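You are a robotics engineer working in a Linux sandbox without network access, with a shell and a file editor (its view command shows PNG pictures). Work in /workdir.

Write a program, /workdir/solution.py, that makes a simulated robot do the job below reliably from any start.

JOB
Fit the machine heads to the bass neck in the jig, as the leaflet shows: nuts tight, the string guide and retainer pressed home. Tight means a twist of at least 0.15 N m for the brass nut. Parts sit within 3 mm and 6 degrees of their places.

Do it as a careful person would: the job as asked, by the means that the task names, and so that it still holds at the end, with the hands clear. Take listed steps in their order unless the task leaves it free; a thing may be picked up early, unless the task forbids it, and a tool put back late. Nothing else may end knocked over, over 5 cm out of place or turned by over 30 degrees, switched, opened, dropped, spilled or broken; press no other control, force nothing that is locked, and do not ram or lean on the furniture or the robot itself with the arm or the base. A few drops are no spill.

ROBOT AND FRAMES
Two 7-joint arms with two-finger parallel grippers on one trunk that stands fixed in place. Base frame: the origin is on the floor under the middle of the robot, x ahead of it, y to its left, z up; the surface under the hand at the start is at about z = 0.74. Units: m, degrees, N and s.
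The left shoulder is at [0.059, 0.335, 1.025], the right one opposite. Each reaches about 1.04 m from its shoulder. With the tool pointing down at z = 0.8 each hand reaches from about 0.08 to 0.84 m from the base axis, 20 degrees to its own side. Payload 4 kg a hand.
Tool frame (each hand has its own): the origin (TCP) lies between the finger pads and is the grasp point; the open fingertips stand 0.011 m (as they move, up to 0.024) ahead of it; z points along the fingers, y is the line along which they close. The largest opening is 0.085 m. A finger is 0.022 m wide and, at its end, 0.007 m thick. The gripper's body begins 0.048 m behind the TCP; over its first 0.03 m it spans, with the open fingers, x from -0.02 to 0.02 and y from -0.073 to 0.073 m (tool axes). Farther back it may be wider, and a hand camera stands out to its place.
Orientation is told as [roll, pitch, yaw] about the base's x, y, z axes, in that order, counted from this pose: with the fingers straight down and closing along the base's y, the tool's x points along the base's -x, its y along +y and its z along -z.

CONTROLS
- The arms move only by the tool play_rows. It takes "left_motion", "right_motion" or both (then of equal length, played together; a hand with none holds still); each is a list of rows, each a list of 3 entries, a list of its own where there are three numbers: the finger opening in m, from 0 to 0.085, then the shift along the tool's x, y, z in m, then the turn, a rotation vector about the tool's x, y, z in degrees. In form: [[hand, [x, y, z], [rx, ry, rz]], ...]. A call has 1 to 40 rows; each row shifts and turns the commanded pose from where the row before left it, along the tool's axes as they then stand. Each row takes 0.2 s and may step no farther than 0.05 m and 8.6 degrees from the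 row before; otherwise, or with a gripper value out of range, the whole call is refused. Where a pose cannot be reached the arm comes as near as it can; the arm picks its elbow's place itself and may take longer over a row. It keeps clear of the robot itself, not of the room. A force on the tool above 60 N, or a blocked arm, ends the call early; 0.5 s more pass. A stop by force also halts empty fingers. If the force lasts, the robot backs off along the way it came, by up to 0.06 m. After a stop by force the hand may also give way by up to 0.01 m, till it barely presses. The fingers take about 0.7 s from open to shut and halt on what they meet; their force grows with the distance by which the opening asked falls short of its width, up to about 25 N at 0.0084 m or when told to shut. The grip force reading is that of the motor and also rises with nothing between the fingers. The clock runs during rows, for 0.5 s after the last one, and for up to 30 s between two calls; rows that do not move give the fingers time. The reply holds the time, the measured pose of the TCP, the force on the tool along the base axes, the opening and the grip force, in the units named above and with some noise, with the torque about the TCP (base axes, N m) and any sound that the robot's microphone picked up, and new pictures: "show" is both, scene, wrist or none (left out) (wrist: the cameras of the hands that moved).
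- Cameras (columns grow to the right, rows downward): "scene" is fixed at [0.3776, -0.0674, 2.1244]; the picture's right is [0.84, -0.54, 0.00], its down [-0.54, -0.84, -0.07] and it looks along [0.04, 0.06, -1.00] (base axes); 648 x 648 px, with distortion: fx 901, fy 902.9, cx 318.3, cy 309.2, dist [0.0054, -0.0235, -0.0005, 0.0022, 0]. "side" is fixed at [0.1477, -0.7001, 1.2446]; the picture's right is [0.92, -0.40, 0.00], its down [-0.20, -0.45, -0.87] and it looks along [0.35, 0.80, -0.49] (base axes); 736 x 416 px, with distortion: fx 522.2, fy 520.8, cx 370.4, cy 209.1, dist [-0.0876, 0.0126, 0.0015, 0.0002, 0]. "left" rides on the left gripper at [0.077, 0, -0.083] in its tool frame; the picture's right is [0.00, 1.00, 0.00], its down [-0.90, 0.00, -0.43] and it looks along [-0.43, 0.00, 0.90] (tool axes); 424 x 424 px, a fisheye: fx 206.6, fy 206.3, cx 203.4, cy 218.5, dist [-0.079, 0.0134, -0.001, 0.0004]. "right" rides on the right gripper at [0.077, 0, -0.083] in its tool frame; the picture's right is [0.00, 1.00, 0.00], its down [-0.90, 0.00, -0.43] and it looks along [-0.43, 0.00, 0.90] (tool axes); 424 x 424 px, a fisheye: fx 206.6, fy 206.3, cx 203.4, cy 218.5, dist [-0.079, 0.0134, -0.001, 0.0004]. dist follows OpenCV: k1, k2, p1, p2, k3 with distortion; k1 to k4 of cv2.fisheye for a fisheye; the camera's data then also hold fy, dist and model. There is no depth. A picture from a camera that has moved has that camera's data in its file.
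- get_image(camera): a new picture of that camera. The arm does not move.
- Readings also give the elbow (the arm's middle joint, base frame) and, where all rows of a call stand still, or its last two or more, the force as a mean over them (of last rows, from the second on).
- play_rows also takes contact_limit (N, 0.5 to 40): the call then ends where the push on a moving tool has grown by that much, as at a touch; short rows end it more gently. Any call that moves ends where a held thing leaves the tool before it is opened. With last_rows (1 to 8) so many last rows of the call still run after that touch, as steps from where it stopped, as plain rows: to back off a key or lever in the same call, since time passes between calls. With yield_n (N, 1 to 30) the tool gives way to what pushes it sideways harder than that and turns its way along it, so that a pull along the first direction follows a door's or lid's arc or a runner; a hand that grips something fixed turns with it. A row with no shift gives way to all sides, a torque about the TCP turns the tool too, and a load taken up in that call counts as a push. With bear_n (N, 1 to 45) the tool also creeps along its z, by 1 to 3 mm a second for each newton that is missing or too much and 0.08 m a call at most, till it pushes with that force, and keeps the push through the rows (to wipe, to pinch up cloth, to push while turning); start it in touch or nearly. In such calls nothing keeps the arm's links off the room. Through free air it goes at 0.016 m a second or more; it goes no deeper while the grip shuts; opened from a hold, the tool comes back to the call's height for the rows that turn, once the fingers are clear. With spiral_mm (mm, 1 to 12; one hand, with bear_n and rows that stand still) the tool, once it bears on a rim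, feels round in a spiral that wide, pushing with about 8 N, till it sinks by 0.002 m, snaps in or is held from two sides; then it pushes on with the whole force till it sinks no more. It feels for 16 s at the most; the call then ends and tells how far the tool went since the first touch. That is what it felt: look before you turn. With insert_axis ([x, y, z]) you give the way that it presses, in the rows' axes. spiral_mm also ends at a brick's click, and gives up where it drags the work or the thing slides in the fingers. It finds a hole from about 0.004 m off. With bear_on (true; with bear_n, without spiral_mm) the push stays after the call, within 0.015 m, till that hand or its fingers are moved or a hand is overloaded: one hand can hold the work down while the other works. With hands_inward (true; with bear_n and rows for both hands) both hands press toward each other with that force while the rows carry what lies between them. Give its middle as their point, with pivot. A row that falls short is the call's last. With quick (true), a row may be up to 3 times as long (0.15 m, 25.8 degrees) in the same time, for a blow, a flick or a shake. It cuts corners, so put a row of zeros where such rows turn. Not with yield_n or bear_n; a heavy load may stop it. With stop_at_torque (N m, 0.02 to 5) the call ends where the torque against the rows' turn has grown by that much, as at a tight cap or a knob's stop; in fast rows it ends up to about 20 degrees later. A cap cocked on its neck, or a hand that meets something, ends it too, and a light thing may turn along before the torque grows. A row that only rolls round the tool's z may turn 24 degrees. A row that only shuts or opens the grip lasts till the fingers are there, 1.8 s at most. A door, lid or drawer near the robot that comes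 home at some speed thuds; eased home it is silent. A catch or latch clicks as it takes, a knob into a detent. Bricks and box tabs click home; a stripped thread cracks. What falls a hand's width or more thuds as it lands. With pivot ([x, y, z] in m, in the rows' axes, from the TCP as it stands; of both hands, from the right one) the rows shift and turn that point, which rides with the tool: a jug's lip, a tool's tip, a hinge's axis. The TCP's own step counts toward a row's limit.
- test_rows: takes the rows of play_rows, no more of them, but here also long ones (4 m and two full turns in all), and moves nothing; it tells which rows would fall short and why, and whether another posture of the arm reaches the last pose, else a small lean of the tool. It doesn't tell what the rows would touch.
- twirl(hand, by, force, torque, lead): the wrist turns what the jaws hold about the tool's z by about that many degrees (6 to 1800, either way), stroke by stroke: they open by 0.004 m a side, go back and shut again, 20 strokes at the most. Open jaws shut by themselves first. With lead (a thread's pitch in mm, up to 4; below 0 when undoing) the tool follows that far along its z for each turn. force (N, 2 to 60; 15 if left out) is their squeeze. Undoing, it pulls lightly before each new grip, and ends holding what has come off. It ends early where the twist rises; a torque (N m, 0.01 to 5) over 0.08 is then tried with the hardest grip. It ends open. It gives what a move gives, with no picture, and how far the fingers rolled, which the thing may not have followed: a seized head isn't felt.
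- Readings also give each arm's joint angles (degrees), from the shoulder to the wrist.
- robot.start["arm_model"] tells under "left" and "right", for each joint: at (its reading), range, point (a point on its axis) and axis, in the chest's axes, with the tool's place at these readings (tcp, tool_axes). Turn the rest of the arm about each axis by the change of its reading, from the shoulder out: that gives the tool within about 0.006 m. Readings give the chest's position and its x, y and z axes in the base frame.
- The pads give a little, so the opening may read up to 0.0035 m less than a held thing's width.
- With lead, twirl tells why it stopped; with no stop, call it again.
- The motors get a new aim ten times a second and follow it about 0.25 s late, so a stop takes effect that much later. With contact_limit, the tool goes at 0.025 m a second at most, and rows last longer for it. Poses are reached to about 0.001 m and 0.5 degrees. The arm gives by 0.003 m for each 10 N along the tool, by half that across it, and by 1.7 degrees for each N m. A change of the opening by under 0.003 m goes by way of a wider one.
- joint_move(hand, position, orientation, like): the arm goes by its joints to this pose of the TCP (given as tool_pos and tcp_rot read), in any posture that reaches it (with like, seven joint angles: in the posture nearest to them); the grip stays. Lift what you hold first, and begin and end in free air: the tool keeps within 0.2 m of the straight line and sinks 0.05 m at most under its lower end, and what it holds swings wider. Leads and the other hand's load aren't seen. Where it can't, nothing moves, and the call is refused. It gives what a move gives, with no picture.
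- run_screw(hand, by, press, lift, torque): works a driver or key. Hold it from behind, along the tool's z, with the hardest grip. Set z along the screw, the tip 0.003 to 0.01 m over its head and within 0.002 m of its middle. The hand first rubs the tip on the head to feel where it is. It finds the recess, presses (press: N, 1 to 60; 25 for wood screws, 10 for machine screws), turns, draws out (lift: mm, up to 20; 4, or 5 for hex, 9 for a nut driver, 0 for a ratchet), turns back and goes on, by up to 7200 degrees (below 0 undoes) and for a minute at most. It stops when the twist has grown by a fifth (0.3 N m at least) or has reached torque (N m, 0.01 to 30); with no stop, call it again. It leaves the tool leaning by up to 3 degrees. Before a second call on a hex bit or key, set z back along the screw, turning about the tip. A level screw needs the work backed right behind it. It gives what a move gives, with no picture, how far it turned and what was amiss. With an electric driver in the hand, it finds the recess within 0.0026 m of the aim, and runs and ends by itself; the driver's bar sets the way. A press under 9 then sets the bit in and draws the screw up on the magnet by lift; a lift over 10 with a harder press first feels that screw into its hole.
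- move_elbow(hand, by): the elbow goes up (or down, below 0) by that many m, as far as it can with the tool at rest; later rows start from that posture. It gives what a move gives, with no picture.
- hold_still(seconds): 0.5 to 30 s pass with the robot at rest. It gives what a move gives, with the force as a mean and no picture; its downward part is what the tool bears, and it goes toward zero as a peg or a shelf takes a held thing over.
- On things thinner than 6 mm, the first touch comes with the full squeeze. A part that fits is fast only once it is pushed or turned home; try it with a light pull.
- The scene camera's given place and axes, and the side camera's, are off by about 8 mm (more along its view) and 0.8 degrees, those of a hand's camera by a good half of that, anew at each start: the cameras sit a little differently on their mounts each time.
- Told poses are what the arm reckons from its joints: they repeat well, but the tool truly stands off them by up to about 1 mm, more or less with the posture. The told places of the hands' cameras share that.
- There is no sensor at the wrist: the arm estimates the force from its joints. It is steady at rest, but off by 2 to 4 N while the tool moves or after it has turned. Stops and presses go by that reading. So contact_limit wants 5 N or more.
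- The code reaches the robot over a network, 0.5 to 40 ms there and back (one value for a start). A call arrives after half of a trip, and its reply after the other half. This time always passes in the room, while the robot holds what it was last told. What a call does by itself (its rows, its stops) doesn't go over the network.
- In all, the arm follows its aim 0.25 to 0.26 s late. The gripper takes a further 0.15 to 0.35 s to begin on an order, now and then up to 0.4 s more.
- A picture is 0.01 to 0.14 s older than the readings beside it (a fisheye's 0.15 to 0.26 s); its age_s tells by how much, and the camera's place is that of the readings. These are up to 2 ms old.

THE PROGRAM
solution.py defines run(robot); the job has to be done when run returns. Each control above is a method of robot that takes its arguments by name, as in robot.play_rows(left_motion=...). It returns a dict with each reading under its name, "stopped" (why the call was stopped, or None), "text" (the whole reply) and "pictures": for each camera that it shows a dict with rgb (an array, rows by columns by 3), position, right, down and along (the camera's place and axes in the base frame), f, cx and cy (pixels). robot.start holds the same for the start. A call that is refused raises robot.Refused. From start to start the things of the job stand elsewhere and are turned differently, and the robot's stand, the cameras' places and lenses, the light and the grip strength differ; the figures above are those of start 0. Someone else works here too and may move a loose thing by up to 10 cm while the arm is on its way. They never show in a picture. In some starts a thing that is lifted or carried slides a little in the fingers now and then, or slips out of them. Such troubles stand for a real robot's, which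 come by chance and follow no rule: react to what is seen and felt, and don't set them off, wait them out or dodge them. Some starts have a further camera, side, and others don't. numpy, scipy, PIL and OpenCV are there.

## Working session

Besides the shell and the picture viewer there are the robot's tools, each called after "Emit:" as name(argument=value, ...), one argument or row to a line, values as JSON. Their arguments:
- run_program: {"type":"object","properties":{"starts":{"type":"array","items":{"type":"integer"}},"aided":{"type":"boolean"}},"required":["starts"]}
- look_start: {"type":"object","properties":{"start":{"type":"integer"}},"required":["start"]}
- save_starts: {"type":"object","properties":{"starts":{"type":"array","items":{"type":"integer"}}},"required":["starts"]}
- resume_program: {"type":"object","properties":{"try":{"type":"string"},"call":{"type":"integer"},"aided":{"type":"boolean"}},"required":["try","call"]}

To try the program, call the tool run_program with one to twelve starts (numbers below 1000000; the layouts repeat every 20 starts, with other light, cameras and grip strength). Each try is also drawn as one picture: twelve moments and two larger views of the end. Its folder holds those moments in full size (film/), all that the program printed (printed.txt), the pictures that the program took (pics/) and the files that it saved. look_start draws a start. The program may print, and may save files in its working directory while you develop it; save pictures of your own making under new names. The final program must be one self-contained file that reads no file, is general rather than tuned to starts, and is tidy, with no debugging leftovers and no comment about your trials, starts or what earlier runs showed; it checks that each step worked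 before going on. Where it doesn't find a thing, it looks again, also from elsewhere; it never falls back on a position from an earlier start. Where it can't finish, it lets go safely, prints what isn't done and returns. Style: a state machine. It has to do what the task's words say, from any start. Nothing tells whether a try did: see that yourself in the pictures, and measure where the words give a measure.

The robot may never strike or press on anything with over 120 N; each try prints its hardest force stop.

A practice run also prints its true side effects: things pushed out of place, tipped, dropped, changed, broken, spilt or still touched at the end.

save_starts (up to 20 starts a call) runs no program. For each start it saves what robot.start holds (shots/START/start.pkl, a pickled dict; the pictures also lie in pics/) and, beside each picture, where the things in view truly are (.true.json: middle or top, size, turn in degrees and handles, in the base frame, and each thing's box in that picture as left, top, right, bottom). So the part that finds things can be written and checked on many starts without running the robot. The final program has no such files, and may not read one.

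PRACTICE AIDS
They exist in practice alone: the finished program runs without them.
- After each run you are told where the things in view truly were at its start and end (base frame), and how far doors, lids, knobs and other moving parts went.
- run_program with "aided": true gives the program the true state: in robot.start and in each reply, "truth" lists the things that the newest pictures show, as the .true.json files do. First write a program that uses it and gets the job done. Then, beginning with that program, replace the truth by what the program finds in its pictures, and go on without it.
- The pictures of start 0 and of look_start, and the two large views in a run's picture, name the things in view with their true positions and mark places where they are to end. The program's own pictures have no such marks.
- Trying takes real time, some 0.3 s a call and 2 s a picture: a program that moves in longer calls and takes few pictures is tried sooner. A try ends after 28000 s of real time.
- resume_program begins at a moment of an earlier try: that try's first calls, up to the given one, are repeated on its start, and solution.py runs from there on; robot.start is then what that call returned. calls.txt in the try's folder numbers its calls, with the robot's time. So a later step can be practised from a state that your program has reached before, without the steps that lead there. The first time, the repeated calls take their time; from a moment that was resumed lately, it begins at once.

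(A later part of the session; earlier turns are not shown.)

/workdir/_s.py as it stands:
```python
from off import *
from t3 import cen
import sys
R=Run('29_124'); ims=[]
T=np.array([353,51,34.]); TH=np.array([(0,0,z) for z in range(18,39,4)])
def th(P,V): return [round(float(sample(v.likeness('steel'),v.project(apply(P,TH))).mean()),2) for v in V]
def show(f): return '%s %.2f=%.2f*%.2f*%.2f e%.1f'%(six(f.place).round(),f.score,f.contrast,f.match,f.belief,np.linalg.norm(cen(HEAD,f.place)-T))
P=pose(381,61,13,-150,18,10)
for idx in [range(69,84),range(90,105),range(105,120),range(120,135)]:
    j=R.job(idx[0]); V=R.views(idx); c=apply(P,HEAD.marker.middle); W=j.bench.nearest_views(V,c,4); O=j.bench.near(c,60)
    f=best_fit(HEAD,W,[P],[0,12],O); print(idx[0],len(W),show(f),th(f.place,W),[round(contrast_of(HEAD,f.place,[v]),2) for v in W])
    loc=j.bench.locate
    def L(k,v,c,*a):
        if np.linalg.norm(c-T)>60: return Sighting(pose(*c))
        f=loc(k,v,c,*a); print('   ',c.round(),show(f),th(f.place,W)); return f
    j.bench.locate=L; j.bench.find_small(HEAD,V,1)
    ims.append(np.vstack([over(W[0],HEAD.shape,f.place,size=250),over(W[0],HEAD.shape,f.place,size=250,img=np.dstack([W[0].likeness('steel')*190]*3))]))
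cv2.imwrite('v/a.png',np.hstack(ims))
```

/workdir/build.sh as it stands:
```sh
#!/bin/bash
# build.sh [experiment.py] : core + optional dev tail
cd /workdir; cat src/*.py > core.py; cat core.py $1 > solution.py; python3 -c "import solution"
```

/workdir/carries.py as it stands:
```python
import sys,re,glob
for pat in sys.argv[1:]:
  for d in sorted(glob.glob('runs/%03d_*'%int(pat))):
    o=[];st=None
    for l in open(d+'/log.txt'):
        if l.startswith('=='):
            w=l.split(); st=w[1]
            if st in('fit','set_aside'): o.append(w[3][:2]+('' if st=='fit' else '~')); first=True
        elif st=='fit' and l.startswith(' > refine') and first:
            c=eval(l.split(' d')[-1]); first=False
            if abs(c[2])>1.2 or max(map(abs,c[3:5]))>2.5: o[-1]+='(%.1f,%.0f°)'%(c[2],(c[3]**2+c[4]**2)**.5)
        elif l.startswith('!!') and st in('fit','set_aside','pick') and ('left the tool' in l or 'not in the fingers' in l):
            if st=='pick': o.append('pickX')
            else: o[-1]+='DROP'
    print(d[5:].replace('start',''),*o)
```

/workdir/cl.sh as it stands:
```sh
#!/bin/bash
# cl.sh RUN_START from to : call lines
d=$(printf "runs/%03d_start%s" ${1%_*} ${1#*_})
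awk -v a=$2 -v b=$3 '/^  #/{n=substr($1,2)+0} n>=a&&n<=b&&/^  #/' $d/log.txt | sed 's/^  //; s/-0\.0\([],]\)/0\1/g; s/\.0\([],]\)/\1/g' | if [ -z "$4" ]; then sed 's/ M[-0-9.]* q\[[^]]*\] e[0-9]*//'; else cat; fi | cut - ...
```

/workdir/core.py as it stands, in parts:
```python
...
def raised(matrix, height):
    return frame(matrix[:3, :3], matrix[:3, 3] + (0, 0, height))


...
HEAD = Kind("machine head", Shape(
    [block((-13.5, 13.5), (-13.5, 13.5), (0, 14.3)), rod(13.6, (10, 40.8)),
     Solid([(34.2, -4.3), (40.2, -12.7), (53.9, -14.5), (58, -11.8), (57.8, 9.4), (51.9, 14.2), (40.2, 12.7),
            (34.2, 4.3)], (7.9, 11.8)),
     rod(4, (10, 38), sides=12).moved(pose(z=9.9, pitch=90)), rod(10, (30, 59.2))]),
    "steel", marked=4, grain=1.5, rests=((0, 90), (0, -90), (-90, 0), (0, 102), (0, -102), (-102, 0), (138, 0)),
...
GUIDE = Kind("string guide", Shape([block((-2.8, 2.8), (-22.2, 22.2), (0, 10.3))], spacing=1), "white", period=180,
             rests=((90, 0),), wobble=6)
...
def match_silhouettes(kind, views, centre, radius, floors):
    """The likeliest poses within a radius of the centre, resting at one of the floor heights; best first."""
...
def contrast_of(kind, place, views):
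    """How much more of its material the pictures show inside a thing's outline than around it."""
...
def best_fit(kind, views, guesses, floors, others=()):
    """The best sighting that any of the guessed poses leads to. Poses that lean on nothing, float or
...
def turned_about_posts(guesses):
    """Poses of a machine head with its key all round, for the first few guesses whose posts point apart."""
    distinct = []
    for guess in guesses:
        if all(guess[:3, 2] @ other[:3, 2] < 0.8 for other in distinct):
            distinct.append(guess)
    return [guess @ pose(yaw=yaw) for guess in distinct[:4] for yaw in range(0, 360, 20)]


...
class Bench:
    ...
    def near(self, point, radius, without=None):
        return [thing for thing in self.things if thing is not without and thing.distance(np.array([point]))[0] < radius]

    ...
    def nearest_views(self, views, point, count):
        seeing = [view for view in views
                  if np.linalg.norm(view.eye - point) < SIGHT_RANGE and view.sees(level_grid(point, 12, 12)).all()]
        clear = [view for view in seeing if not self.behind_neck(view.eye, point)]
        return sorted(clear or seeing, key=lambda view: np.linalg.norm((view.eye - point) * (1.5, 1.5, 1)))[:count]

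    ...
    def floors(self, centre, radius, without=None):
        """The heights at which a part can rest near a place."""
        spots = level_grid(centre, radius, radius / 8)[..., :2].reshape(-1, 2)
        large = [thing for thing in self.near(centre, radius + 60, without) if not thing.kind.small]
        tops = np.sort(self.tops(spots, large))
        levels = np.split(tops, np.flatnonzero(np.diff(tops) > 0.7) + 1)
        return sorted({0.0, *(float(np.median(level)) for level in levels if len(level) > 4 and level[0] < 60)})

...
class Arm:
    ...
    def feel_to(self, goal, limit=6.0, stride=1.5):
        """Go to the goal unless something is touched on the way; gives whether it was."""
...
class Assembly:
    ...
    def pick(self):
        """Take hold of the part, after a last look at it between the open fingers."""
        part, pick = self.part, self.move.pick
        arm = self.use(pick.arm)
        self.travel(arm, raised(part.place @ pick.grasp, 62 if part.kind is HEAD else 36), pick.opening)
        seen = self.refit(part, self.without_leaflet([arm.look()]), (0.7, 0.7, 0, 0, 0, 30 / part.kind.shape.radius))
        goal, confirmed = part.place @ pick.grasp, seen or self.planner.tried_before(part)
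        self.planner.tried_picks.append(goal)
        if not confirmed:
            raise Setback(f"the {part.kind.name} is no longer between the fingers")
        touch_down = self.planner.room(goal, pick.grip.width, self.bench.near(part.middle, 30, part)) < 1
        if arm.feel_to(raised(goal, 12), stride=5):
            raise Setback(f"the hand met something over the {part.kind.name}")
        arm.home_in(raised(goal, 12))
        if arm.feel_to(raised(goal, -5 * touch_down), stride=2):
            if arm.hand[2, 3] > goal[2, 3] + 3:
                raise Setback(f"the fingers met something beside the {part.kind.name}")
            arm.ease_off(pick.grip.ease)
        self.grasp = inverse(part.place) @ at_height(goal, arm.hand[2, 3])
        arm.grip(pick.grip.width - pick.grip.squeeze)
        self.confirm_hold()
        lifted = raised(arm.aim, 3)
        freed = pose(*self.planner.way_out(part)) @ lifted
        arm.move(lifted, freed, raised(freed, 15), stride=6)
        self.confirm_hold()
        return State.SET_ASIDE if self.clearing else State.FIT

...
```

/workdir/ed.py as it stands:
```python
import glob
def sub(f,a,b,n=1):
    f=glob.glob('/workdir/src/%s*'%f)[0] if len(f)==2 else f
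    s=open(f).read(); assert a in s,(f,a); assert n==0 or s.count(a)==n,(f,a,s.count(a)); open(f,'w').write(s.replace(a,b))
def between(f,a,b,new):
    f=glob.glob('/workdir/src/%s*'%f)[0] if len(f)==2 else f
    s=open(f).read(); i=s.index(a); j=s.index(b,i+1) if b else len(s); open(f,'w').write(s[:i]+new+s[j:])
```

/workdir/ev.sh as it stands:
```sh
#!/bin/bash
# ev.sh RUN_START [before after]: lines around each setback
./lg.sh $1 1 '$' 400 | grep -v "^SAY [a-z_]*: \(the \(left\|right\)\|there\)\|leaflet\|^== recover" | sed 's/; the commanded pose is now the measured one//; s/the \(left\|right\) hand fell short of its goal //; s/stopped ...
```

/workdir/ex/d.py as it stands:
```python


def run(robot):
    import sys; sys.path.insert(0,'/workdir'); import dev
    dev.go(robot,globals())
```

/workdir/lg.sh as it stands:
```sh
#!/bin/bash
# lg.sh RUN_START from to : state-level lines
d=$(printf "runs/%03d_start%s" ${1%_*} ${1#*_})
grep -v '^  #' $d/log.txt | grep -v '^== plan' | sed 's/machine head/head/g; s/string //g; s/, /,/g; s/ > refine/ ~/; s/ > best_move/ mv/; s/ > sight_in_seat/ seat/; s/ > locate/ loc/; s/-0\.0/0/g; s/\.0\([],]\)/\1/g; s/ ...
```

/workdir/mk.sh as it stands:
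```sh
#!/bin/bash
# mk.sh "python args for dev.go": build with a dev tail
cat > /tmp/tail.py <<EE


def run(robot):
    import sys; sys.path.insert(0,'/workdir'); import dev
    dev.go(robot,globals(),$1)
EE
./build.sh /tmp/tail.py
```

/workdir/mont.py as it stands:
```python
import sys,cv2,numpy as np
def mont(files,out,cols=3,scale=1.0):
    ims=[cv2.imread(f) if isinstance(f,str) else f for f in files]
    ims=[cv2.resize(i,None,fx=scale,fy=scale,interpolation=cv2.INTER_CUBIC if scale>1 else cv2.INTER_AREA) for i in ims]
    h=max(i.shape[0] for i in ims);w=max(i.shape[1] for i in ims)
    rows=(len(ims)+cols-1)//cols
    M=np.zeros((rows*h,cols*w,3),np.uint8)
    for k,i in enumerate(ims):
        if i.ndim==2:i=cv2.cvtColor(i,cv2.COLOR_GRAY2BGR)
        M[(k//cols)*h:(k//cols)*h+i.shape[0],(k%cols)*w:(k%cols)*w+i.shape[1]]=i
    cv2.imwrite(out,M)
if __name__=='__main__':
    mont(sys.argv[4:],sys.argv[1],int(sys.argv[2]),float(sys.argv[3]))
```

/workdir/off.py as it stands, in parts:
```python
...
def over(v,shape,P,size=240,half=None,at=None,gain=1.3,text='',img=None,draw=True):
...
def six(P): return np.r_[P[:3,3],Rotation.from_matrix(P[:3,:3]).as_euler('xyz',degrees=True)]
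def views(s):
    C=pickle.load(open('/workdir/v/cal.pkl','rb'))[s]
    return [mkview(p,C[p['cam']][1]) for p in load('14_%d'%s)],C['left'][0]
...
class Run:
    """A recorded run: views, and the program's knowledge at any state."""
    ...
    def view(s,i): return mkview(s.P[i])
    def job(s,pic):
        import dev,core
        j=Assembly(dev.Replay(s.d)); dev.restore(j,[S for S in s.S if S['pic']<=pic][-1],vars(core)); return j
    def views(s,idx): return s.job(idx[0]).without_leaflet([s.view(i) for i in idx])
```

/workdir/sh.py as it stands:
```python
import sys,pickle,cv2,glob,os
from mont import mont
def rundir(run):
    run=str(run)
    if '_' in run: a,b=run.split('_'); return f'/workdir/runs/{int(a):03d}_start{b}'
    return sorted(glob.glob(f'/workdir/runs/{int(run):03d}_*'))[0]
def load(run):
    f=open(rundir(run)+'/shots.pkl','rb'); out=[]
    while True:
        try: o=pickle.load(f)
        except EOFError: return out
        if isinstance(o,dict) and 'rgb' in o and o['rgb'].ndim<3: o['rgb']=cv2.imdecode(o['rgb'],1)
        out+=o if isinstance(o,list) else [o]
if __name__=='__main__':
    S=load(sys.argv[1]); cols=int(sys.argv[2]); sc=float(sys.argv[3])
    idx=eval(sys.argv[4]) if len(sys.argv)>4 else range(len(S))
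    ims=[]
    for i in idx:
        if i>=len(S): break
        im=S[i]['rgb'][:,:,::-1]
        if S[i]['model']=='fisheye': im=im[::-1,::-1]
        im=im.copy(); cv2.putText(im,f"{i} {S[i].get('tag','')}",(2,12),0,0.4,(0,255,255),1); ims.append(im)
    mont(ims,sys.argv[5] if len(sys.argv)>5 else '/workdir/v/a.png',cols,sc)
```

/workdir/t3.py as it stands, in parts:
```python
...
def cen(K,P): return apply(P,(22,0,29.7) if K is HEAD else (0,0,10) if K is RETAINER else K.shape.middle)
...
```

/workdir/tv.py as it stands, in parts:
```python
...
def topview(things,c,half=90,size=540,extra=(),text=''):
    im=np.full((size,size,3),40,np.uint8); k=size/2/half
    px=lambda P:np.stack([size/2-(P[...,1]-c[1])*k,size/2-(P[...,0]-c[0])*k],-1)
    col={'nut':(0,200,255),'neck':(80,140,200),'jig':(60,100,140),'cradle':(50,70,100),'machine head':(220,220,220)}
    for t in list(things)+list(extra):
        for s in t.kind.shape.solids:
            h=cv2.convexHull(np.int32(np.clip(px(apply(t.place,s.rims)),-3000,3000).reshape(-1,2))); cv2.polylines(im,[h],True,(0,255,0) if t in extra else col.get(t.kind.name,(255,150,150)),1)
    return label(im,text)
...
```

```bash
cd /workdir && grep -B3 "met something over" runs/030_start124/log.txt | head -4 | cut -c1-200; ./lg.sh 30_124 9 22 150; grep leaflet runs/030_start124/log.txt runs/020_start124/log.txt | cut -c1-150; cat > _s2.py <<'EOF'
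from off import *
from t3 import cen
R=Run('29_124'); T=np.array([353,51,34.])
def show(f): return '%s %.2f=%.2f*%.2f*%.2f e%.1f'%(six(f.place).round(),f.score,f.contrast,f.match,f.belief,np.linalg.norm(cen(HEAD,f.place)-T))
idx=range(69,84); j=R.job(69); V=R.views(idx); c=np.array([363,54,10.]); W=j.bench.nearest_views(V,c,4); O=j.bench.near(c,60); fl=j.bench.floors(c,20); print(fl)
for g in match_silhouettes(HEAD,W,c,31,fl)[:12]: print(six(g).round(),round(contrast_of(HEAD,g,W),2),show(best_fit(HEAD,W,[g],fl,O)))
EOF
python3 _s2.py
```

```text
  #378 PIC 113 left pick
 > refine machine head [629.9,278.8,-0.0,-98.8,0.0] 0.40=0.69*0.58 err[0.6, -1.0, -0.3] t0 d[0.2, -0.4, -0.0, -0.0, -0.0, 0.4]
  #379 897s l pick/feel_to [12, 6.0] p[630.6,278.9,64.3] r[0.0,-0.2,80.9] w44.0/0 F[1,0,0] M0.0 q[-13,55,-37,76,35,60,70] e527 TOUCH
!! pick Setback('the hand met something over the machine head')
SAY fit: the head is not in the fingers
== recover head0 head #14 pic3 132s
== search head0 head #17 pic3 136s
 > find_small head [575.9,59.8,47.6,57.6,138] 0.25=0.66*0.47 err[-0.2,0.8,-0.2] t139
== locate head0 head #25 pic7 146s
 loc head [577.7,59.8,46.4,-24.7,139.7] 0.29=0.51*0.59 err[27.6,3.6,12] t139
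 loc head [577.7,59.6,46.3,-27.4,139] 0.27=0.52*0.52 err[28.1,4.2,12.7] t139
 mv NONE
!! plan Setback('there is no room to take hold of the head')
SAY plan: there is no room to take hold of the head
== recover head0 head #33 pic11 183s
== locate head0 head #35 pic11 210s
 loc head [603.5,60.8,30.8,0,0] 0.00=0.00*0.00 err[47.5,-1.2,49.5] t139
SAY locate: the head is not where it was seen
runs/030_start124/log.txt: > refine leaflet [602.8,-106.1,-0.4,-0.3,0.0] 0.17=0.33*0.50 d[-0.9, -3.6, 0.0, -0.0, 0.0, 0.1]
runs/020_start124/log.txt: > find_large leaflet [604.7,-102.6,-0.4,-0.4,0.0] 0.39=0.56*0.69
runs/020_start124/log.txt: > refine leaflet [603.6,-102.5,-0.4,-0.4,0.0] 0.27=0.40*0.67 d[-1.1, 0.1, 0.0, 0.0, 0.0, -0.1]
runs/020_start124/log.txt: > refine leaflet [603.1,-106.8,-0.4,-0.3,0.0] 0.19=0.35*0.54 d[-0.5, -4.3, 0.0, 0.0, 0.0, 0.1]
[0.0, 11.96604400186638]
[ 384.   70.   17. -180.  -78. -136.] 0.52 [ 385.   70.   17. -180.  -78. -136.] 0.13=0.52*0.37*0.70 e8.9
[386.  66.  13.  26. -90.   0.] 0.53 [387.  67.  14.  25. -90.   0.] 0.13=0.52*0.36*0.70 e7.8
[ 385.   70.   17. -102.    0.  132.] 0.48 [ 386.   70.   17. -102.    0.  129.] 0.10=0.48*0.31*0.70 e29.0
[ 384.   54.   26.   90.    0. -105.] 0.37 [ 383.   55.   26.   90.   -0. -102.] 0.06=0.37*0.27*0.64 e13.7
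[381.  57.  29. 102.   0. -97.] 0.36 [381.  56.  29. 102.  -0. -95.] 0.09=0.36*0.29*0.85 e18.3
[ 379.   47.   17. -180.  -78.  110.] 0.48 [380.  48.  17. 180. -78. 113.] 0.10=0.48*0.33*0.62 e31.3
[386.  68.  14. -90.   0. 114.] 0.48 [387.  67.  14. -90.   0. 115.] 0.11=0.49*0.33*0.70 e30.8
[373.  50.  13. -97. -90.   0.] 0.47 [374.  50.  13. -96. -90.   0.] 0.09=0.46*0.33*0.56 e37.5
[382.  71.  17. 102.   0. -35.] 0.46 [383.  70.  17. 102.   0. -37.] 0.11=0.46*0.33*0.70 e41.1
[378.  73.  26.  90.   0. -18.] 0.43 [376.  72.  26.  90.  -0. -18.] 0.13=0.42*0.32*0.94 e38.2
[376.  59.  12.   0.   0. 114.] 0.39 [375.  61.  13.  -2.  -2. 115.] 0.10=0.40*0.30*0.85 e33.0
[375.  63.  12.   0.   0. -53.] 0.41 [376.  61.  12.  -0.   0. -56.] 0.13=0.40*0.33*1.00 e36.8<sys>:0: UserWarning: Gimbal lock detected. Setting third angle to zero since it is not possible to uniquely determine all angles.
/workdir/_s2.py:6: UserWarning: Gimbal lock detected. Setting third angle to zero since it is not possible to uniquely determine all angles.
  for g in match_silhouettes(HEAD,W,c,31,fl)[:12]: print(six(g).round(),round(contrast_of(HEAD,g,W),2),show(best_fit(HEAD,W,[g],fl,O)))
```

```bash
cd /workdir && cat > /tmp/e.py <<'EOF'
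from ed import *
sub('35','distinct[:4] for yaw in range(0, 360, 20)','distinct[:6] for yaw in range(0, 360, 24)')
sub('70','arm.feel_to(raised(goal, 12), stride=5)','arm.feel_to(raised(goal, 12), limit=9, stride=5)')
EOF
python3 - < /tmp/e.py; ./build.sh ex/d.py; time python3 _s.py 2>&1 | grep "^  "; ./mk.sh "resume=('/workdir/runs/020_start124',301),drops={4:0.15},until=5"
```

```text
    [363.  54.  10.] [387.  68.  19. 133.  75.  -8.] 0.14=0.50*0.39*0.70 e45.1 [0.56, 0.95, 0.83, 0.4]
    [363.  54.  10.] [ 384.   70.   19. -155.   77.   68.] 0.13=0.50*0.38*0.70 e44.0 [0.51, 0.81, 0.91, 0.75]
real	0m33.147s
user	0m32.759s
sys	0m0.352s
```

Emit:
resume_program(
  try="020_start124",
  call=301,
  aided=true,
)

```text
start 124: the program ran to its end; ended at 616 s after 51 calls; force stops 0; side effects: none; picture: runs/031_start124/film.png
truly, at the start (base frame, m): machine head middle [0.626, 0.258, 0.77], turned -8.0 degrees; machine head middle [0.366, 0.298, 0.77], turned 24.0 degrees; machine head middle [0.397, 0.21, 0.77], turned 94.0 degrees; machine head middle [0.502, 0.153, 0.77], turned -38.0 degrees; bass neck middle [0.292, -0.154, 0.774], turned -90.0 degrees; washer middle [0.558, -0.134, 0.758], turned -93.0 degrees; washer middle [0.555, -0.188, 0.758], turned -93.0 degrees; washer middle [0.552, -0.242, 0.758], turned -93.0 degrees; washer middle [0.549, -0.296, 0.758], turned -93.0 degrees; brass nut middle [0.52, -0.08, 0.744], turned 104.0 degrees; brass nut middle [0.227, -0.095, 0.744], turned -142.0 degrees; brass nut middle [0.372, 0.038, 0.75], turned 164.0 degrees; brass nut middle [0.464, -0.153, 0.751], turned -136.0 degrees; white string guide middle [0.304, 0.132, 0.745], turned 33.0 degrees; black string retainer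 middle [0.439, -0.397, 0.75], turned 145.0 degrees; green parts board middle [0.531, -0.253, 0.748], turned -93.0 degrees
truly, at the end (base frame, m): machine head middle [0.389, 0.065, 0.782], turned -90.0 degrees; machine head middle [0.389, 0.002, 0.782], turned -90.0 degrees; machine head middle [0.481, 0.065, 0.782], turned 90.0 degrees; machine head middle [0.481, 0.001, 0.782], turned 90.0 degrees; bass neck middle [0.435, -0.146, 0.78], turned -90.0 degrees; washer middle [0.558, -0.134, 0.758], turned -93.0 degrees; washer middle [0.555, -0.188, 0.758], turned -93.0 degrees; washer middle [0.552, -0.242, 0.758], turned -93.0 degrees; washer middle [0.549, -0.296, 0.758], turned -93.0 degrees; brass nut middle [0.52, -0.08, 0.744], turned 104.0 degrees; brass nut middle [0.227, -0.095, 0.744], turned -142.0 degrees; brass nut middle [0.387, 0.168, 0.744], turned -120.0 degrees; brass nut middle [0.542, 0.134, 0.744], turned -30.0 degrees; white string guide middle [0.304, 0.132, 0.745], turned 33.0 degrees; black string retainer middle [0.463, 0.162, 0.75], turned -170.0 degrees; black power plug middle [0.412, 0.526, 0.746], turned -90.0 degrees
done 5 of 15; setbacks 1
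```

```bash
cd /workdir && ./lg.sh 31_124 1 '$' 150 | grep -v "^ loc \(nut\|washer\|guide\|retainer\)\|leaflet" | head -60
```

```text
== locate neck4 neck #0 pic0 526s
 loc neck [290.5,24.6,22,-89.6,0] 0.67=0.87*0.77 err[-0.4,1.4,0.5] t0
 mv right cost 0.2/0.3 w48/72 [291.7,-163.4,47.2,-89.6,0] -> [434.9,-155.3,56.7,-90.1,0]
== pick neck4 neck #4 pic2 531s
 ~ neck [291.3,25,22,-89.7,0] 0.00=0.00*0.72 err[0.3,1.8,0.5] t0 d[0.9,0.4,0,0,0,-0.1]
== fit neck4 neck #11 pic3 544s
SAY TEST DROP
!! fit Setback('the neck is not in the fingers')
SAY fit: the neck is not in the fingers
== recover neck4 neck #14 pic3 548s
== search neck4 neck #17 pic3 552s
 > find_large neck [312.4,24.8,22,-90.3,0] 0.57=0.79*0.72 err[-0.4,1.6,0.5] t0
== locate neck4 neck #25 pic7 562s
 loc neck [312.3,24.6,22,-90.3,0] 0.64=0.82*0.78 err[-0.5,1.3,0.5] t0
 mv right cost 0.2/0.3 w48/72 [311.5,-163.4,47.2,-90.3,0] -> [434.9,-155.3,56.7,-90.1,0]
== pick neck4 neck #29 pic9 569s
 ~ neck [312.8,24.6,22,-90.3,0] 0.00=0.00*0.71 err[-0.2,1.3,0.5] t0 d[0.4,0,0,0,0,-0.1]
== fit neck4 neck #36 pic10 582s
 ~ neck [435.9,32.3,81.2,-90.2,0.2] 0.61=0.77*0.80 err[-0.8,2,-0.3] t0 d[0.1,-0.2,0.5,0.1,-0.2,0]
 ~ jig [434.9,32.6,0,-90.1,0] 0.24=0.28*0.84 d[-0.4,-0.1,0,0,0,0]
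== check neck4 neck #46 pic12 606s
 seat neck [436.1,32.9,27.9,-90.5,0] 0.49=0.76*0.65 err[-0.4,1.7,0.4] t0 off[1.3,0.3,0,0,0,-0.4]
== finish washer5 neck #50 pic14 611s
SAY Not done: washer,washer,washer,washer,nut,nut,nut,nut,guide,retainer.
```

```bash
cd /workdir && cat > /tmp/e.py <<'EOF'
from ed import *
sub('35','distinct[:6] for yaw in range(0, 360, 24)','distinct[:4] for yaw in range(0, 360, 20)')
EOF
python3 - < /tmp/e.py; ./build.sh ex/d.py; df -h /workdir | tail -1
```

```text
/dev/vda        252G  4.1G   78G   5% /
```

Emit:
run_program(
  starts=[205,206,210,211,212,213],
  aided=true,
)

```text
start 205: the program ran to its end; ended at 1775 s after 1049 calls; force stops 0; side effects: none; picture: runs/032_start205/film.png
truly, at the start (base frame, m): machine head middle [0.404, 0.277, 0.77], turned 65.0 degrees; machine head middle [0.523, 0.383, 0.77], turned -108.0 degrees; machine head middle [0.559, 0.204, 0.77], turned -121.0 degrees; machine head middle [0.62, 0.312, 0.77], turned -100.0 degrees; bass neck middle [0.338, -0.059, 0.774], turned -85.0 degrees; washer middle [0.606, -0.02, 0.758], turned -90.0 degrees; washer middle [0.606, -0.074, 0.758], turned -90.0 degrees; washer middle [0.606, -0.128, 0.758], turned -90.0 degrees; washer middle [0.606, -0.182, 0.758], turned -90.0 degrees; brass nut middle [0.437, -0.004, 0.744], turned -69.0 degrees; brass nut middle [0.503, -0.038, 0.756], turned -23.0 degrees; brass nut middle [0.536, 0.126, 0.756], turned 67.0 degrees; brass nut middle [0.45, -0.247, 0.744], turned 144.0 degrees; white string guide middle [0.475, 0.301, 0.745], turned 158.0 degrees; black string retainer middle [0.442, -0.171, 0.75], turned -77.0 degrees; cork neck cradle middle [0.338, -0.058, 0.751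], turned -85.0 degrees
truly, at the end (base frame, m): machine head middle [0.531, 0.165, 0.782], turned 90.0 degrees; machine head middle [0.439, 0.166, 0.782], turned -90.0 degrees; machine head middle [0.531, 0.1, 0.782], turned 88.0 degrees; machine head middle [0.439, 0.102, 0.782], turned -90.0 degrees; bass neck middle [0.484, -0.046, 0.78], turned -90.0 degrees; washer middle [0.508, 0.101, 0.784], turned -118.0 degrees; washer middle [0.509, 0.165, 0.784], turned -92.0 degrees; washer middle [0.461, 0.102, 0.784], turned -71.0 degrees; washer middle [0.462, 0.165, 0.784], turned -64.0 degrees; brass nut middle [0.461, 0.101, 0.788], turned -94.0 degrees; brass nut middle [0.509, 0.165, 0.788], turned -34.0 degrees; brass nut middle [0.509, 0.101, 0.788], turned -18.0 degrees; brass nut middle [0.461, 0.166, 0.788], turned 148.0 degrees; white string guide middle [0.485, 0.035, 0.792], turned 89.0 degrees; black string retainer middle [0.485, 0.063, 0.785], turned -80.0 degrees; red patch plug middle [0.46, 0.504, 0.747], turned -90.0 degrees
done 15 of 15; setbacks 0

start 206: the program ran to its end; ended at 1900 s after 1101 calls; force stops 0; side effects: none; picture: runs/032_start206/film.png
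truly, at the start (base frame, m): machine head middle [0.699, 0.033, 0.77], turned 158.0 degrees; machine head middle [0.421, 0.195, 0.77], turned 109.0 degrees; machine head middle [0.685, 0.171, 0.77], turned 171.0 degrees; machine head middle [0.598, 0.208, 0.77], turned -8.0 degrees; bass neck middle [0.401, -0.166, 0.774], turned -92.0 degrees; washer middle [0.706, -0.12, 0.758], turned -90.0 degrees; washer middle [0.706, -0.174, 0.758], turned -90.0 degrees; washer middle [0.706, -0.228, 0.758], turned -90.0 degrees; washer middle [0.706, -0.282, 0.758], turned -90.0 degrees; brass nut middle [0.49, -0.258, 0.744], turned -168.0 degrees; brass nut middle [0.611, -0.376, 0.744], turned 80.0 degrees; brass nut middle [0.615, -0.077, 0.75], turned 92.0 degrees; brass nut middle [0.601, -0.193, 0.756], turned 98.0 degrees; white string guide middle [0.772, 0.288, 0.745], turned -59.0 degrees; black string retainer middle [0.555, -0.341, 0.75], turned 58.0 degrees; red patch plug middle [0.56, 0.362, 0.747], turned -90.0 degrees
truly, at the end (base frame, m): machine head middle [0.631, 0.001, 0.782], turned 89.0 degrees; machine head middle [0.539, 0.066, 0.782], turned -91.0 degrees; machine head middle [0.631, 0.065, 0.782], turned 90.0 degrees; machine head middle [0.539, 0.002, 0.782], turned -92.0 degrees; bass neck middle [0.583, -0.146, 0.78], turned -91.0 degrees; washer middle [0.609, 0.001, 0.784], turned -98.0 degrees; washer middle [0.609, 0.065, 0.784], turned -54.0 degrees; washer middle [0.56, 0.001, 0.784], turned -58.0 degrees; washer middle [0.562, 0.065, 0.784], turned -93.0 degrees; brass nut middle [0.561, 0.065, 0.788], turned 162.0 degrees; brass nut middle [0.609, 0.001, 0.788], turned -5.0 degrees; brass nut middle [0.609, 0.066, 0.788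], turned 44.0 degrees; brass nut middle [0.561, 0.001, 0.788], turned 73.0 degrees; white string guide middle [0.584, -0.066, 0.792], turned -90.0 degrees; black string retainer middle [0.585, -0.037, 0.785], turned 71.0 degrees; black power lead middle [0.465, 0.547, 0.742]
done 15 of 15; setbacks 1

start 210: the program ran to its end; ended at 1737 s after 1055 calls; force stops 0; side effects: none; picture: runs/032_start210/film.png
truly, at the start (base frame, m): machine head middle [0.541, 0.155, 0.77], turned -156.0 degrees; machine head middle [0.495, 0.311, 0.77], turned 85.0 degrees; machine head middle [0.686, 0.277, 0.77], turned 174.0 degrees; machine head middle [0.392, 0.261, 0.77], turned -36.0 degrees; bass neck middle [0.254, -0.106, 0.774], turned -89.0 degrees; washer middle [0.556, -0.07, 0.758], turned -90.0 degrees; washer middle [0.556, -0.124, 0.758], turned -90.0 degrees; washer middle [0.556, -0.178, 0.758], turned -90.0 degrees; washer middle [0.556, -0.232, 0.758], turned -90.0 degrees; brass nut middle [0.331, -0.341, 0.744], turned -107.0 degrees; brass nut middle [0.645, -0.291, 0.744], turned 131.0 degrees; brass nut middle [0.333, -0.048, 0.744], turned 25.0 degrees; brass nut middle [0.485, -0.108, 0.749], turned 61.0 degrees; white string guide middle [0.529, 0.03, 0.745], turned 143.0 degrees; black string retainer middle [0.382, -0.337, 0.75], turned -72.0 degrees; green parts board middle [0.535, -0.19, 0.748], turned -90.0 degrees
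truly, at the end (base frame, m): machine head middle [0.481, 0.05, 0.782], turned 88.0 degrees; machine head middle [0.389, 0.052, 0.782], turned -91.0 degrees; machine head middle [0.389, 0.116, 0.782], turned -91.0 degrees; machine head middle [0.481, 0.115, 0.782], turned 89.0 degrees; bass neck middle [0.432, -0.096, 0.78], turned -91.0 degrees; washer middle [0.458, 0.051, 0.784], turned -81.0 degrees; washer middle [0.459, 0.115, 0.784], turned -66.0 degrees; washer middle [0.411, 0.052, 0.784], turned -70.0 degrees; washer middle [0.411, 0.116, 0.784], turned -81.0 degrees; brass nut middle [0.411, 0.051, 0.788], turned -130.0 degrees; brass nut middle [0.411, 0.115, 0.788], turned 146.0 degrees; brass nut middle [0.459, 0.051, 0.788], turned -76.0 degrees; brass nut middle [0.459, 0.115, 0.788], turned -5.0 degrees; white string guide middle [0.434, -0.015, 0.792], turned 89.0 degrees; black string retainer middle [0.434, 0.013, 0.785], turned -130.0 degrees; black power plug middle [0.412, 0.536, 0.746], turned -90.0 degrees
done 15 of 15; setbacks 2

start 211: the program ran to its end; ended at 1845 s after 1200 calls; force stops 0; side effects: none; picture: runs/032_start211/film.png
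truly, at the start (base frame, m): machine head middle [0.318, 0.091, 0.77], turned -180.0 degrees; machine head middle [0.398, 0.151, 0.77], turned 83.0 degrees; machine head middle [0.557, 0.192, 0.77], turned -89.0 degrees; machine head middle [0.425, 0.242, 0.77], turned -29.0 degrees; bass neck middle [0.392, -0.149, 0.774], turned -90.0 degrees; washer middle [0.636, -0.145, 0.758], turned -91.0 degrees; washer middle [0.636, -0.199, 0.758], turned -91.0 degrees; washer middle [0.635, -0.253, 0.758], turned -91.0 degrees; washer middle [0.634, -0.307, 0.758], turned -91.0 degrees; brass nut middle [0.636, -0.048, 0.744], turned 69.0 degrees; brass nut middle [0.707, -0.353, 0.744], turned -18.0 degrees; brass nut middle [0.468, -0.161, 0.744], turned 94.0 degrees; brass nut middle [0.527, -0.148, 0.756], turned -52.0 degrees; white string guide middle [0.635, 0.092, 0.745], turned -58.0 degrees; black string retainer middle [0.477, -0.312, 0.75], turned 89.0 degrees; green parts board middle [0.614, -0.264, 0.748], turned -91.0 degrees
truly, at the end (base frame, m): machine head middle [0.489, 0.066, 0.782], turned -90.0 degrees; machine head middle [0.581, 0.065, 0.782], turned 90.0 degrees; machine head middle [0.581, 0.0, 0.782], turned 89.0 degrees; machine head middle [0.489, 0.002, 0.782], turned -92.0 degrees; bass neck middle [0.532, -0.146, 0.78], turned -91.0 degrees; washer middle [0.558, 0.001, 0.784], turned -158.0 degrees; washer middle [0.559, 0.065, 0.784], turned -76.0 degrees; washer middle [0.511, 0.002, 0.784], turned -127.0 degrees; washer middle [0.512, 0.065, 0.784], turned -70.0 degrees; brass nut middle [0.559, 0.001, 0.788], turned -28.0 degrees; brass nut middle [0.511, 0.066, 0.788], turned -38.0 degrees; brass nut middle [0.511, 0.001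, 0.788], turned 34.0 degrees; brass nut middle [0.559, 0.065, 0.788], turned -115.0 degrees; white string guide middle [0.635, 0.09, 0.743], turned -12.0 degrees; black string retainer middle [0.477, -0.312, 0.75], turned 89.0 degrees; black power plug middle [0.512, 0.526, 0.746], turned -90.0 degrees
done 13 of 15; setbacks 19

start 212: the program ran to its end; ended at 1873 s after 1082 calls; force stops 0; side effects: none; picture: runs/032_start212/film.png
truly, at the start (base frame, m): machine head middle [0.482, 0.248, 0.77], turned -171.0 degrees; machine head middle [0.396, 0.252, 0.77], turned -44.0 degrees; machine head middle [0.641, 0.136, 0.77], turned 170.0 degrees; machine head middle [0.387, 0.354, 0.77], turned -124.0 degrees; bass neck middle [0.352, -0.085, 0.774], turned -91.0 degrees; washer middle [0.655, -0.059, 0.758], turned -95.0 degrees; washer middle [0.65, -0.113, 0.758], turned -95.0 degrees; washer middle [0.646, -0.166, 0.758], turned -95.0 degrees; washer middle [0.641, -0.22, 0.758], turned -95.0 degrees; brass nut middle [0.575, 0.253, 0.744], turned -149.0 degrees; brass nut middle [0.645, 0.268, 0.744], turned -81.0 degrees; brass nut middle [0.463, 0.035, 0.744], turned -52.0 degrees; brass nut middle [0.53, -0.104, 0.756], turned -65.0 degrees; white string guide middle [0.617, 0.033, 0.745], turned -22.0 degrees; black string retainer middle [0.459, -0.044, 0.75], turned 177.0 degrees; cork neck cradle middle [0.352, -0.084, 0.751], turned -91.0 degrees
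truly, at the end (base frame, m): machine head middle [0.489, 0.102, 0.782], turned -91.0 degrees; machine head middle [0.581, 0.165, 0.782], turned 90.0 degrees; machine head middle [0.581, 0.1, 0.782], turned 89.0 degrees; machine head middle [0.489, 0.166, 0.782], turned -90.0 degrees; bass neck middle [0.534, -0.046, 0.78], turned -91.0 degrees; washer middle [0.559, 0.101, 0.784], turned 114.0 degrees; washer middle [0.56, 0.166, 0.784], turned -127.0 degrees; washer middle [0.51, 0.101, 0.784], turned -74.0 degrees; washer middle [0.511, 0.166, 0.784], turned -83.0 degrees; brass nut middle [0.559, 0.166, 0.788], turned 150.0 degrees; brass nut middle [0.511, 0.101, 0.788], turned -171.0 degrees; brass nut middle [0.559, 0.101, 0.788], turned -131.0 degrees; brass nut middle [0.511, 0.166, 0.788], turned -129.0 degrees; white string guide middle [0.535, 0.035, 0.792], turned -91.0 degrees; black string retainer middle [0.535, 0.063, 0.785], turned 176.0 degrees; black power plug middle [0.512, 0.544, 0.746], turned -90.0 degrees
done 15 of 15; setbacks 2

start 213: the program ran to its end; ended at 1599 s after 988 calls; force stops 0; side effects: none; picture: runs/032_start213/film.png
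truly, at the start (base frame, m): machine head middle [0.688, 0.311, 0.77], turned -19.0 degrees; machine head middle [0.361, 0.222, 0.77], turned -155.0 degrees; machine head middle [0.656, 0.123, 0.77], turned 171.0 degrees; machine head middle [0.551, 0.282, 0.77], turned 141.0 degrees; bass neck middle [0.358, -0.089, 0.774], turned -87.0 degrees; washer middle [0.656, -0.02, 0.758], turned -90.0 degrees; washer middle [0.656, -0.074, 0.758], turned -90.0 degrees; washer middle [0.656, -0.128, 0.758], turned -90.0 degrees; washer middle [0.656, -0.182, 0.758], turned -90.0 degrees; brass nut middle [0.598, 0.045, 0.744], turned 75.0 degrees; brass nut middle [0.668, -0.266, 0.754], turned 145.0 degrees; brass nut middle [0.513, 0.101, 0.756], turned 28.0 degrees; brass nut middle [0.477, -0.054, 0.744], turned 17.0 degrees; white string guide middle [0.782, 0.317, 0.745], turned -30.0 degrees; black string retainer middle [0.484, -0.16, 0.75], turned 120.0 degrees; green parts board middle [0.635, -0.14, 0.748], turned -90.0 degrees
truly, at the end (base frame, m): machine head middle [0.489, 0.166, 0.782], turned -90.0 degrees; machine head middle [0.489, 0.102, 0.782], turned -92.0 degrees; machine head middle [0.581, 0.1, 0.782], turned 89.0 degrees; machine head middle [0.581, 0.165, 0.782], turned 90.0 degrees; bass neck middle [0.533, -0.046, 0.78], turned -91.0 degrees; washer middle [0.559, 0.1, 0.784], turned -95.0 degrees; washer middle [0.559, 0.165, 0.784], turned -81.0 degrees; washer middle [0.512, 0.101, 0.784], turned -79.0 degrees; washer middle [0.512, 0.165, 0.784], turned -53.0 degrees; brass nut middle [0.559, 0.101, 0.788], turned 20.0 degrees; brass nut middle [0.511, 0.166, 0.788], turned 139.0 degrees; brass nut middle [0.559, 0.166, 0.788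], turned 49.0 degrees; brass nut middle [0.511, 0.101, 0.788], turned -13.0 degrees; white string guide middle [0.534, 0.035, 0.792], turned -91.0 degrees; black string retainer middle [0.535, 0.063, 0.785], turned 119.0 degrees; red patch plug middle [0.51, 0.504, 0.747], turned -90.0 degrees
done 15 of 15; setbacks 0
```

```bash
cd /workdir; for r in 206 210 212; do echo "--- $r"; ./ev.sh 32_$r 3 4 140; done; echo --- 211; ./ev.sh 32_211 5 4 140 | head -42; python3 carries.py 32
```

```text
--- 206
 mv right cost 6.0/11.2 w24/37 [622,-76.9,35,177.8,15] -> [546,171.1,26.7,-90,45]
== pick neck4 nut #226 pic73 407s
 ~ nut [612.1,-76.7,10.6,-2.3,90] 0.46=0.66*0.69 err[1.1,0.1,0.6] t90 d[0.7,-0.2,0,0,0,-0.1]
!! pick ('the nut is not in the fingers')
SAY pick: the nut is not in the fingers
== search neck4 nut #235 pic74 428s
 > find_small nut [619,-76.3,10.6,177.7,90] 0.52=0.73*0.71 err[1.1,-0.1,-0.4] t90
== locate neck4 nut #243 pic78 437s
 loc nut [619,-76.3,10.6,177.7,90] 0.47=0.73*0.64 err[1,-0.1,-0.4] t90
--
== check retainer14 retainer #1095 pic189 1891s
 seat retainer [585.5,-36.7,35,-92.4,0] 0.28=0.53*0.76 err[0.5,0.3,0] t0 off[0.4,0.4,0,0,0,-1.6]
== finish None retainer #1100 pic191 1896s
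SAY All parts are fitted.
--- 210
== pick head0 guide #67 pic32 138s
 ~ guide [528.8,29.7,0,143,0] 0.62=0.77*0.80 err[-0.2,-0.3,0.2] t0 d[0.1,0.7,0,0,0,0.1]
== set_aside head0 guide #77 pic33 158s
!! set_aside ('(the held thing left the tool)')
== search head0 guide #81 pic33 164s
 > find_small guide [528.6,30.5,0,143.1,0] 0.54=0.71*0.76 err[-0.4,-0.5,0.2] t0
== locate head0 guide #89 pic37 174s
 loc guide [528.4,30.6,0,143.2,0] 0.64=0.78*0.82 err[-0.6,-0.4,0.2] t0
--
 mv left cost 0.3/0.6 w28/44 [549.9,134.7,30.1,114.2,0] -> [458.9,51,45.5,-0.2,0]
== pick head0 head #122 pic48 224s
 ~ head [550,134.5,0,114.1,0] 0.40=0.77*0.52 err[0,-0.4,-0.3] t0 d[0.1,-0.2,0,0,0,0]
!! pick ('(the held thing left the tool)')
== search head0 head #138 pic49 251s
 > find_small head [554.2,132.8,0,118.9,0] 0.40=0.77*0.57 err[-0.4,0,-0.3] t0
== locate head0 head #146 pic53 261s
 loc head [554.4,132.7,0,119.1,0] 0.42=0.79*0.54 err[-0.3,0,-0.3] t0
--
== check retainer14 retainer #1049 pic184 1727s
 seat retainer [434.3,12.9,35,-90.7,0] 0.27=0.50*0.78 err[0.3,-0.1,0] t0 off[-0.2,0.1,0,0,0,0]
== finish None retainer #1054 pic186 1732s
SAY All parts are fitted.
--- 212
== pick head1 head #96 pic38 190s
 ~ head [486.1,226.2,0,98.8,0] 0.38=0.72*0.52 err[0.8,-0.1,-0.3] t0 d[0.5,-0.1,0,0,0,0]
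== fit head1 head #109 pic39 211s
!! fit ('(the held thing left the tool)')
== search head1 head #113 pic39 217s
 > find_small head
== survey head1 head #121 pic43 227s
 > find_small head [434.2,209.9,14.2,74.3,90] 0.28=0.56*0.50 err[0.5,0.1,0.2] t90
--
== pick head1 head #190 pic71 429s
 ~ head [411.2,267.1,0,-133.5,0] 0.46=0.73*0.63 err[1.1,-0.8,-0.3] t0 d[0.2,0.4,0,0,0,0]
== fit head1 head #197 pic72 445s
!! fit ('(the held thing left the tool)')
== search head1 head #201 pic72 451s
 > find_small head [430.6,254.7,0,-157.6,0] 0.39=0.74*0.55 err[1.2,-0.7,-0.3] t0
== locate head1 head #209 pic76 461s
 loc head [430.8,254.5,0,-157.7,0] 0.37=0.75*0.57 err[1.4,-0.9,-0.3] t0
--
== check retainer14 retainer #1076 pic199 1863s
 seat retainer [535.5,63.3,34.9,-91.5,0] 0.24=0.50*0.68 err[0.5,0.3,-0.1] t0 off[0.5,0.2,0,0,0,-0.8]
== finish None retainer #1081 pic201 1868s
SAY All parts are fitted.
--- 211
== locate head0 head #63 pic30 101s
 loc head [578.6,191.8,0,-179,0] 0.46=0.78*0.59 err[-0.4,-0.6,-0.3] t0
 mv left cost 0.1/0.6 w28/44 [578.6,191.8,30.1,1,0] -> [559.2,1,45.5,179.9,0]
== pick head0 head #68 pic32 140s
 ~ head [578.6,191.8,0,-178.8,0] 0.43=0.74*0.58 err[-0.4,-0.7,-0.3] t0 d[0,0,0,0,0,0.1]
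!! pick ('the head is not in the fingers')
SAY pick: the head is not in the fingers
== search head0 head #84 pic33 164s
 > find_small head [581.3,192.9,0,-179,0] 0.45=0.76*0.59 err[0.3,-0.5,-0.3] t0
== locate head0 head #92 pic37 174s
 loc head [581.2,192.1,0,-179.7,0] 0.40=0.76*0.59 err[0.2,-1,-0.3] t0
--
 loc guide [635.4,91,0,121.5,0] 0.40=0.51*0.79 err[0.4,-1,0.1] t0
 mv left cost 0.6/1.0 w5/21 [635.4,91,27.6,31.5,0] -> [534.6,-66,78.4,-0.9,0]
== pick guide13 guide #1006 pic169 1633s
 ~ guide [634.6,92.5,0,121.8,0] 0.44=0.62*0.71 err[-0.4,0.5,0.1] t0 d[-0.8,1.5,0,0,0,0.3]
== fit guide13 guide #1017 pic170 1654s
!! fit ('(the held thing left the tool)')
== search guide13 guide #1021 pic170 1658s
 > find_small guide [631.6,94.9,2.8,128,90] 0.60=0.77*0.77 err[-0.2,0.8,-0.2] t90
== locate guide13 guide #1029 pic174 1670s
 loc guide [632.3,94.7,4.2,-51.9,89.8] 0.50=0.77*0.77 err[0.4,0.7,1.2] t90
 loc guide [631.9,95,2.8,127.8,90] 0.52=0.76*0.68 err[0,0.9,-0.2] t90
 mv NONE
!! plan ('there is no room to take hold of the guide')
== locate guide13 guide #1039 pic178 1681s
 loc guide [631.7,95,2.8,-52.1,90] 0.53=0.76*0.69 err[-0.1,1,-0.2] t90
 loc guide [631.8,95,2.8,127.8,90] 0.53=0.76*0.69 err[-0.1,1,-0.2] t90
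 mv NONE
!! plan ('there is no room to take hold of the guide')
== locate guide13 guide #1049 pic182 1691s
 loc guide [632,94.8,4.2,-52.1,89.7] 0.51=0.76*0.79 err[0.1,0.7,1.2] t90
 loc guide [631.7,95,2.8,-52.2,90] 0.53=0.77*0.70 err[-0.2,0.9,-0.2] t90
 mv NONE
!! plan ('there is no room to take hold of the guide')
== locate guide13 guide #1059 pic186 1701s
 loc guide [631.8,95.2,2.8,-52.2,90] 0.54=0.77*0.70 err[0,1.1,-0.2] t90
 loc guide [631.8,94.9,2.8,-52,90] 0.53=0.77*0.70 err[0,0.9,-0.2] t90
 mv NONE
!! plan ('there is no room to take hold of the guide')
== locate guide13 guide #1069 pic190 1711s
 loc guide [632,94.7,4.1,127.7,89.7] 0.52=0.77*0.80 err[0.2,0.6,1.2] t90
032_205 nu~ he he he he nu~ nu~ nu~ ne wa wa wa wa nu nu nu nu gu re
032_206 he he he he pickX nu~ nu~ re~ nu~ ne wa wa wa wa(1.5,2°) nu nu nu nu gu re
032_210 gu~DROP gu~ pickX he(-1.3,1°) he he(-1.5,4°) he(-1.4,5°) nu~ ne wa(-1.3,1°) wa wa wa(2.9,1°) nu nu nu nu gu re
032_211 pickX he he he he nu~ ne wa wa wa wa nu nu nu nu guDROP
032_212 he heDROP he~ heDROP he he he nu~ ne(-1.3,1°) wa wa wa wa nu nu nu nu gu re
032_213 he he(0.8,3°) nu~ he he ne wa wa wa wa nu(1.5,1°) nu nu nu gu re
```

```bash
cd /workdir && ./cl.sh 32_211 72 83; echo; ./cl.sh 32_210 130 137; echo; ./cl.sh 32_206 229 234;  python3 - <<'EOF'
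from tv import *
R=Run('32_211'); j=R.job(178); p=j.part; v=R.view(176)
cv2.imwrite('v/a.png',np.hstack([topview(j.bench.things,p.middle,size=420),over(v,GUIDE.shape,p.place,size=420,half=110)]))
EOF
```

```text
#72 148s l pick/home_in/move [2] p[578.9,192,41.7] r[0,0,1] w44.4/0 F[-2,0,-2]
#73 149s l pick/home_in/move [2] p[578.9,192,41.7] r[0,0,1] w44.4/0 F[-2,0,-2]
#74 150s l pick/home_in/move [2] p[578.7,192.2,42.4] r[-0.1,0,1.5] w44.4/0 F[-2,0,-1]
#75 151s l pick/home_in/move [2] p[578.6,192.2,42.3] r[-0.1,0,1.5] w44.4/0 F[-2,0,0]
#76 152s l pick/home_in/move [2] p[578,191.2,42.4] r[0.4,-0.1,1] w44.4/0 F[-1,-1,0]
#77 153s l pick/home_in/move [2] p[578,192.3,42.1] r[-0.1,0,1] w44.4/0 F[-1,0,0]
#78 154s l pick/home_in/move [2] p[578.1,192.2,42.2] r[-0.1,0,1] w44.4/0 F[-1,0,0]
#79 156s l pick/feel_to [9, 6] p[578.9,191.6,29.4] r[0,0,1] w44.4/0 F[-1,0,0]
#80 158s l pick/grip [2] p[578.8,191.6,29.4] r[0,0,1.5] w28.0/35 F[-1,0,0]
#81 160s l pick/move [8] p[578.6,191.9,47.4] r[0,0,1.5] w18.4/0 F[-1,1,-1]
#82 160s l recover/grip [2] p[578.7,192,47.5] r[-0.1,0,1.5] w18.4/0 F[-1,0,-1] LEFT THE TOOL
#83 162s l recover/let_go/grip [2] p[578.7,192,47.5] r[0,0,1.5] w44.4/0 F[-2,1,-1]

#130 238s l pick/home_in/move [2] p[550.3,134.8,41.6] r[0,-0.2,113.8] w44.5/0 F[-1,1,1]
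#131 239s l pick/home_in/move [2] p[550.3,134.8,42.6] r[0,-0.2,113.8] w44.5/0 F[-2,1,0]
#132 240s l pick/home_in/move [2] p[549.4,134.3,41.6] r[0,-0.2,114.3] w44.5/0 F[0,1,0]
#133 242s l pick/feel_to [8, 6] p[549.8,133.9,30] r[-0.1,0.3,114.3] w44.5/0 F[-2,1,0]
#134 244s l pick/grip [2] p[549.8,134,30] r[-0.1,0.3,114.3] w28.0/22 F[-2,1,0]
#135 247s l pick/move [8] p[550.5,134.5,48] r[-0.1,0.3,114.3] w19.2/0 F[0,1,-3] LEFT THE TOOL
#136 248s l recover/grip [2] p[550.5,134.4,48.1] r[-0.1,0.3,114.3] w19.2/0 F[-1,1,-3]
#137 249s l recover/let_go/grip [2] p[550.5,134.4,48.1] r[-0.1,0.3,114.3] w44.5/0 F[-1,1,-3]

#229 418s r pick/feel_to [7, 9] p[622.8,-77.1,46.7] r[-0.1,-14.8,177.8] w37.3/0 F[2,2,-1]
#230 419s r pick/home_in/move [2] p[622.9,-77,47.2] r[-0.1,-14.8,177.8] w37.3/0 F[2,4,-1]
#231 421s r pick/feel_to [9, 6] p[622.7,-76.9,34.9] r[-0.1,-14.8,177.8] w37.3/0 F[-3,-2,0]
#232 423s r pick/grip [2] p[624.2,-76.6,39.1] r[-0.2,-14.6,177.8] w16.7/3 F[0,-3,5]
#233 424s r recover/grip [2] p[624.2,-76.6,39.1] r[-0.2,-14.6,177.8] w16.7/3 F[0,-2,5]
#234 426s r recover/let_go/grip [2] p[624.1,-76.7,39.4] r[-0.2,-14.7,177.8] w36.7/0 F[0,-1,-2]
```

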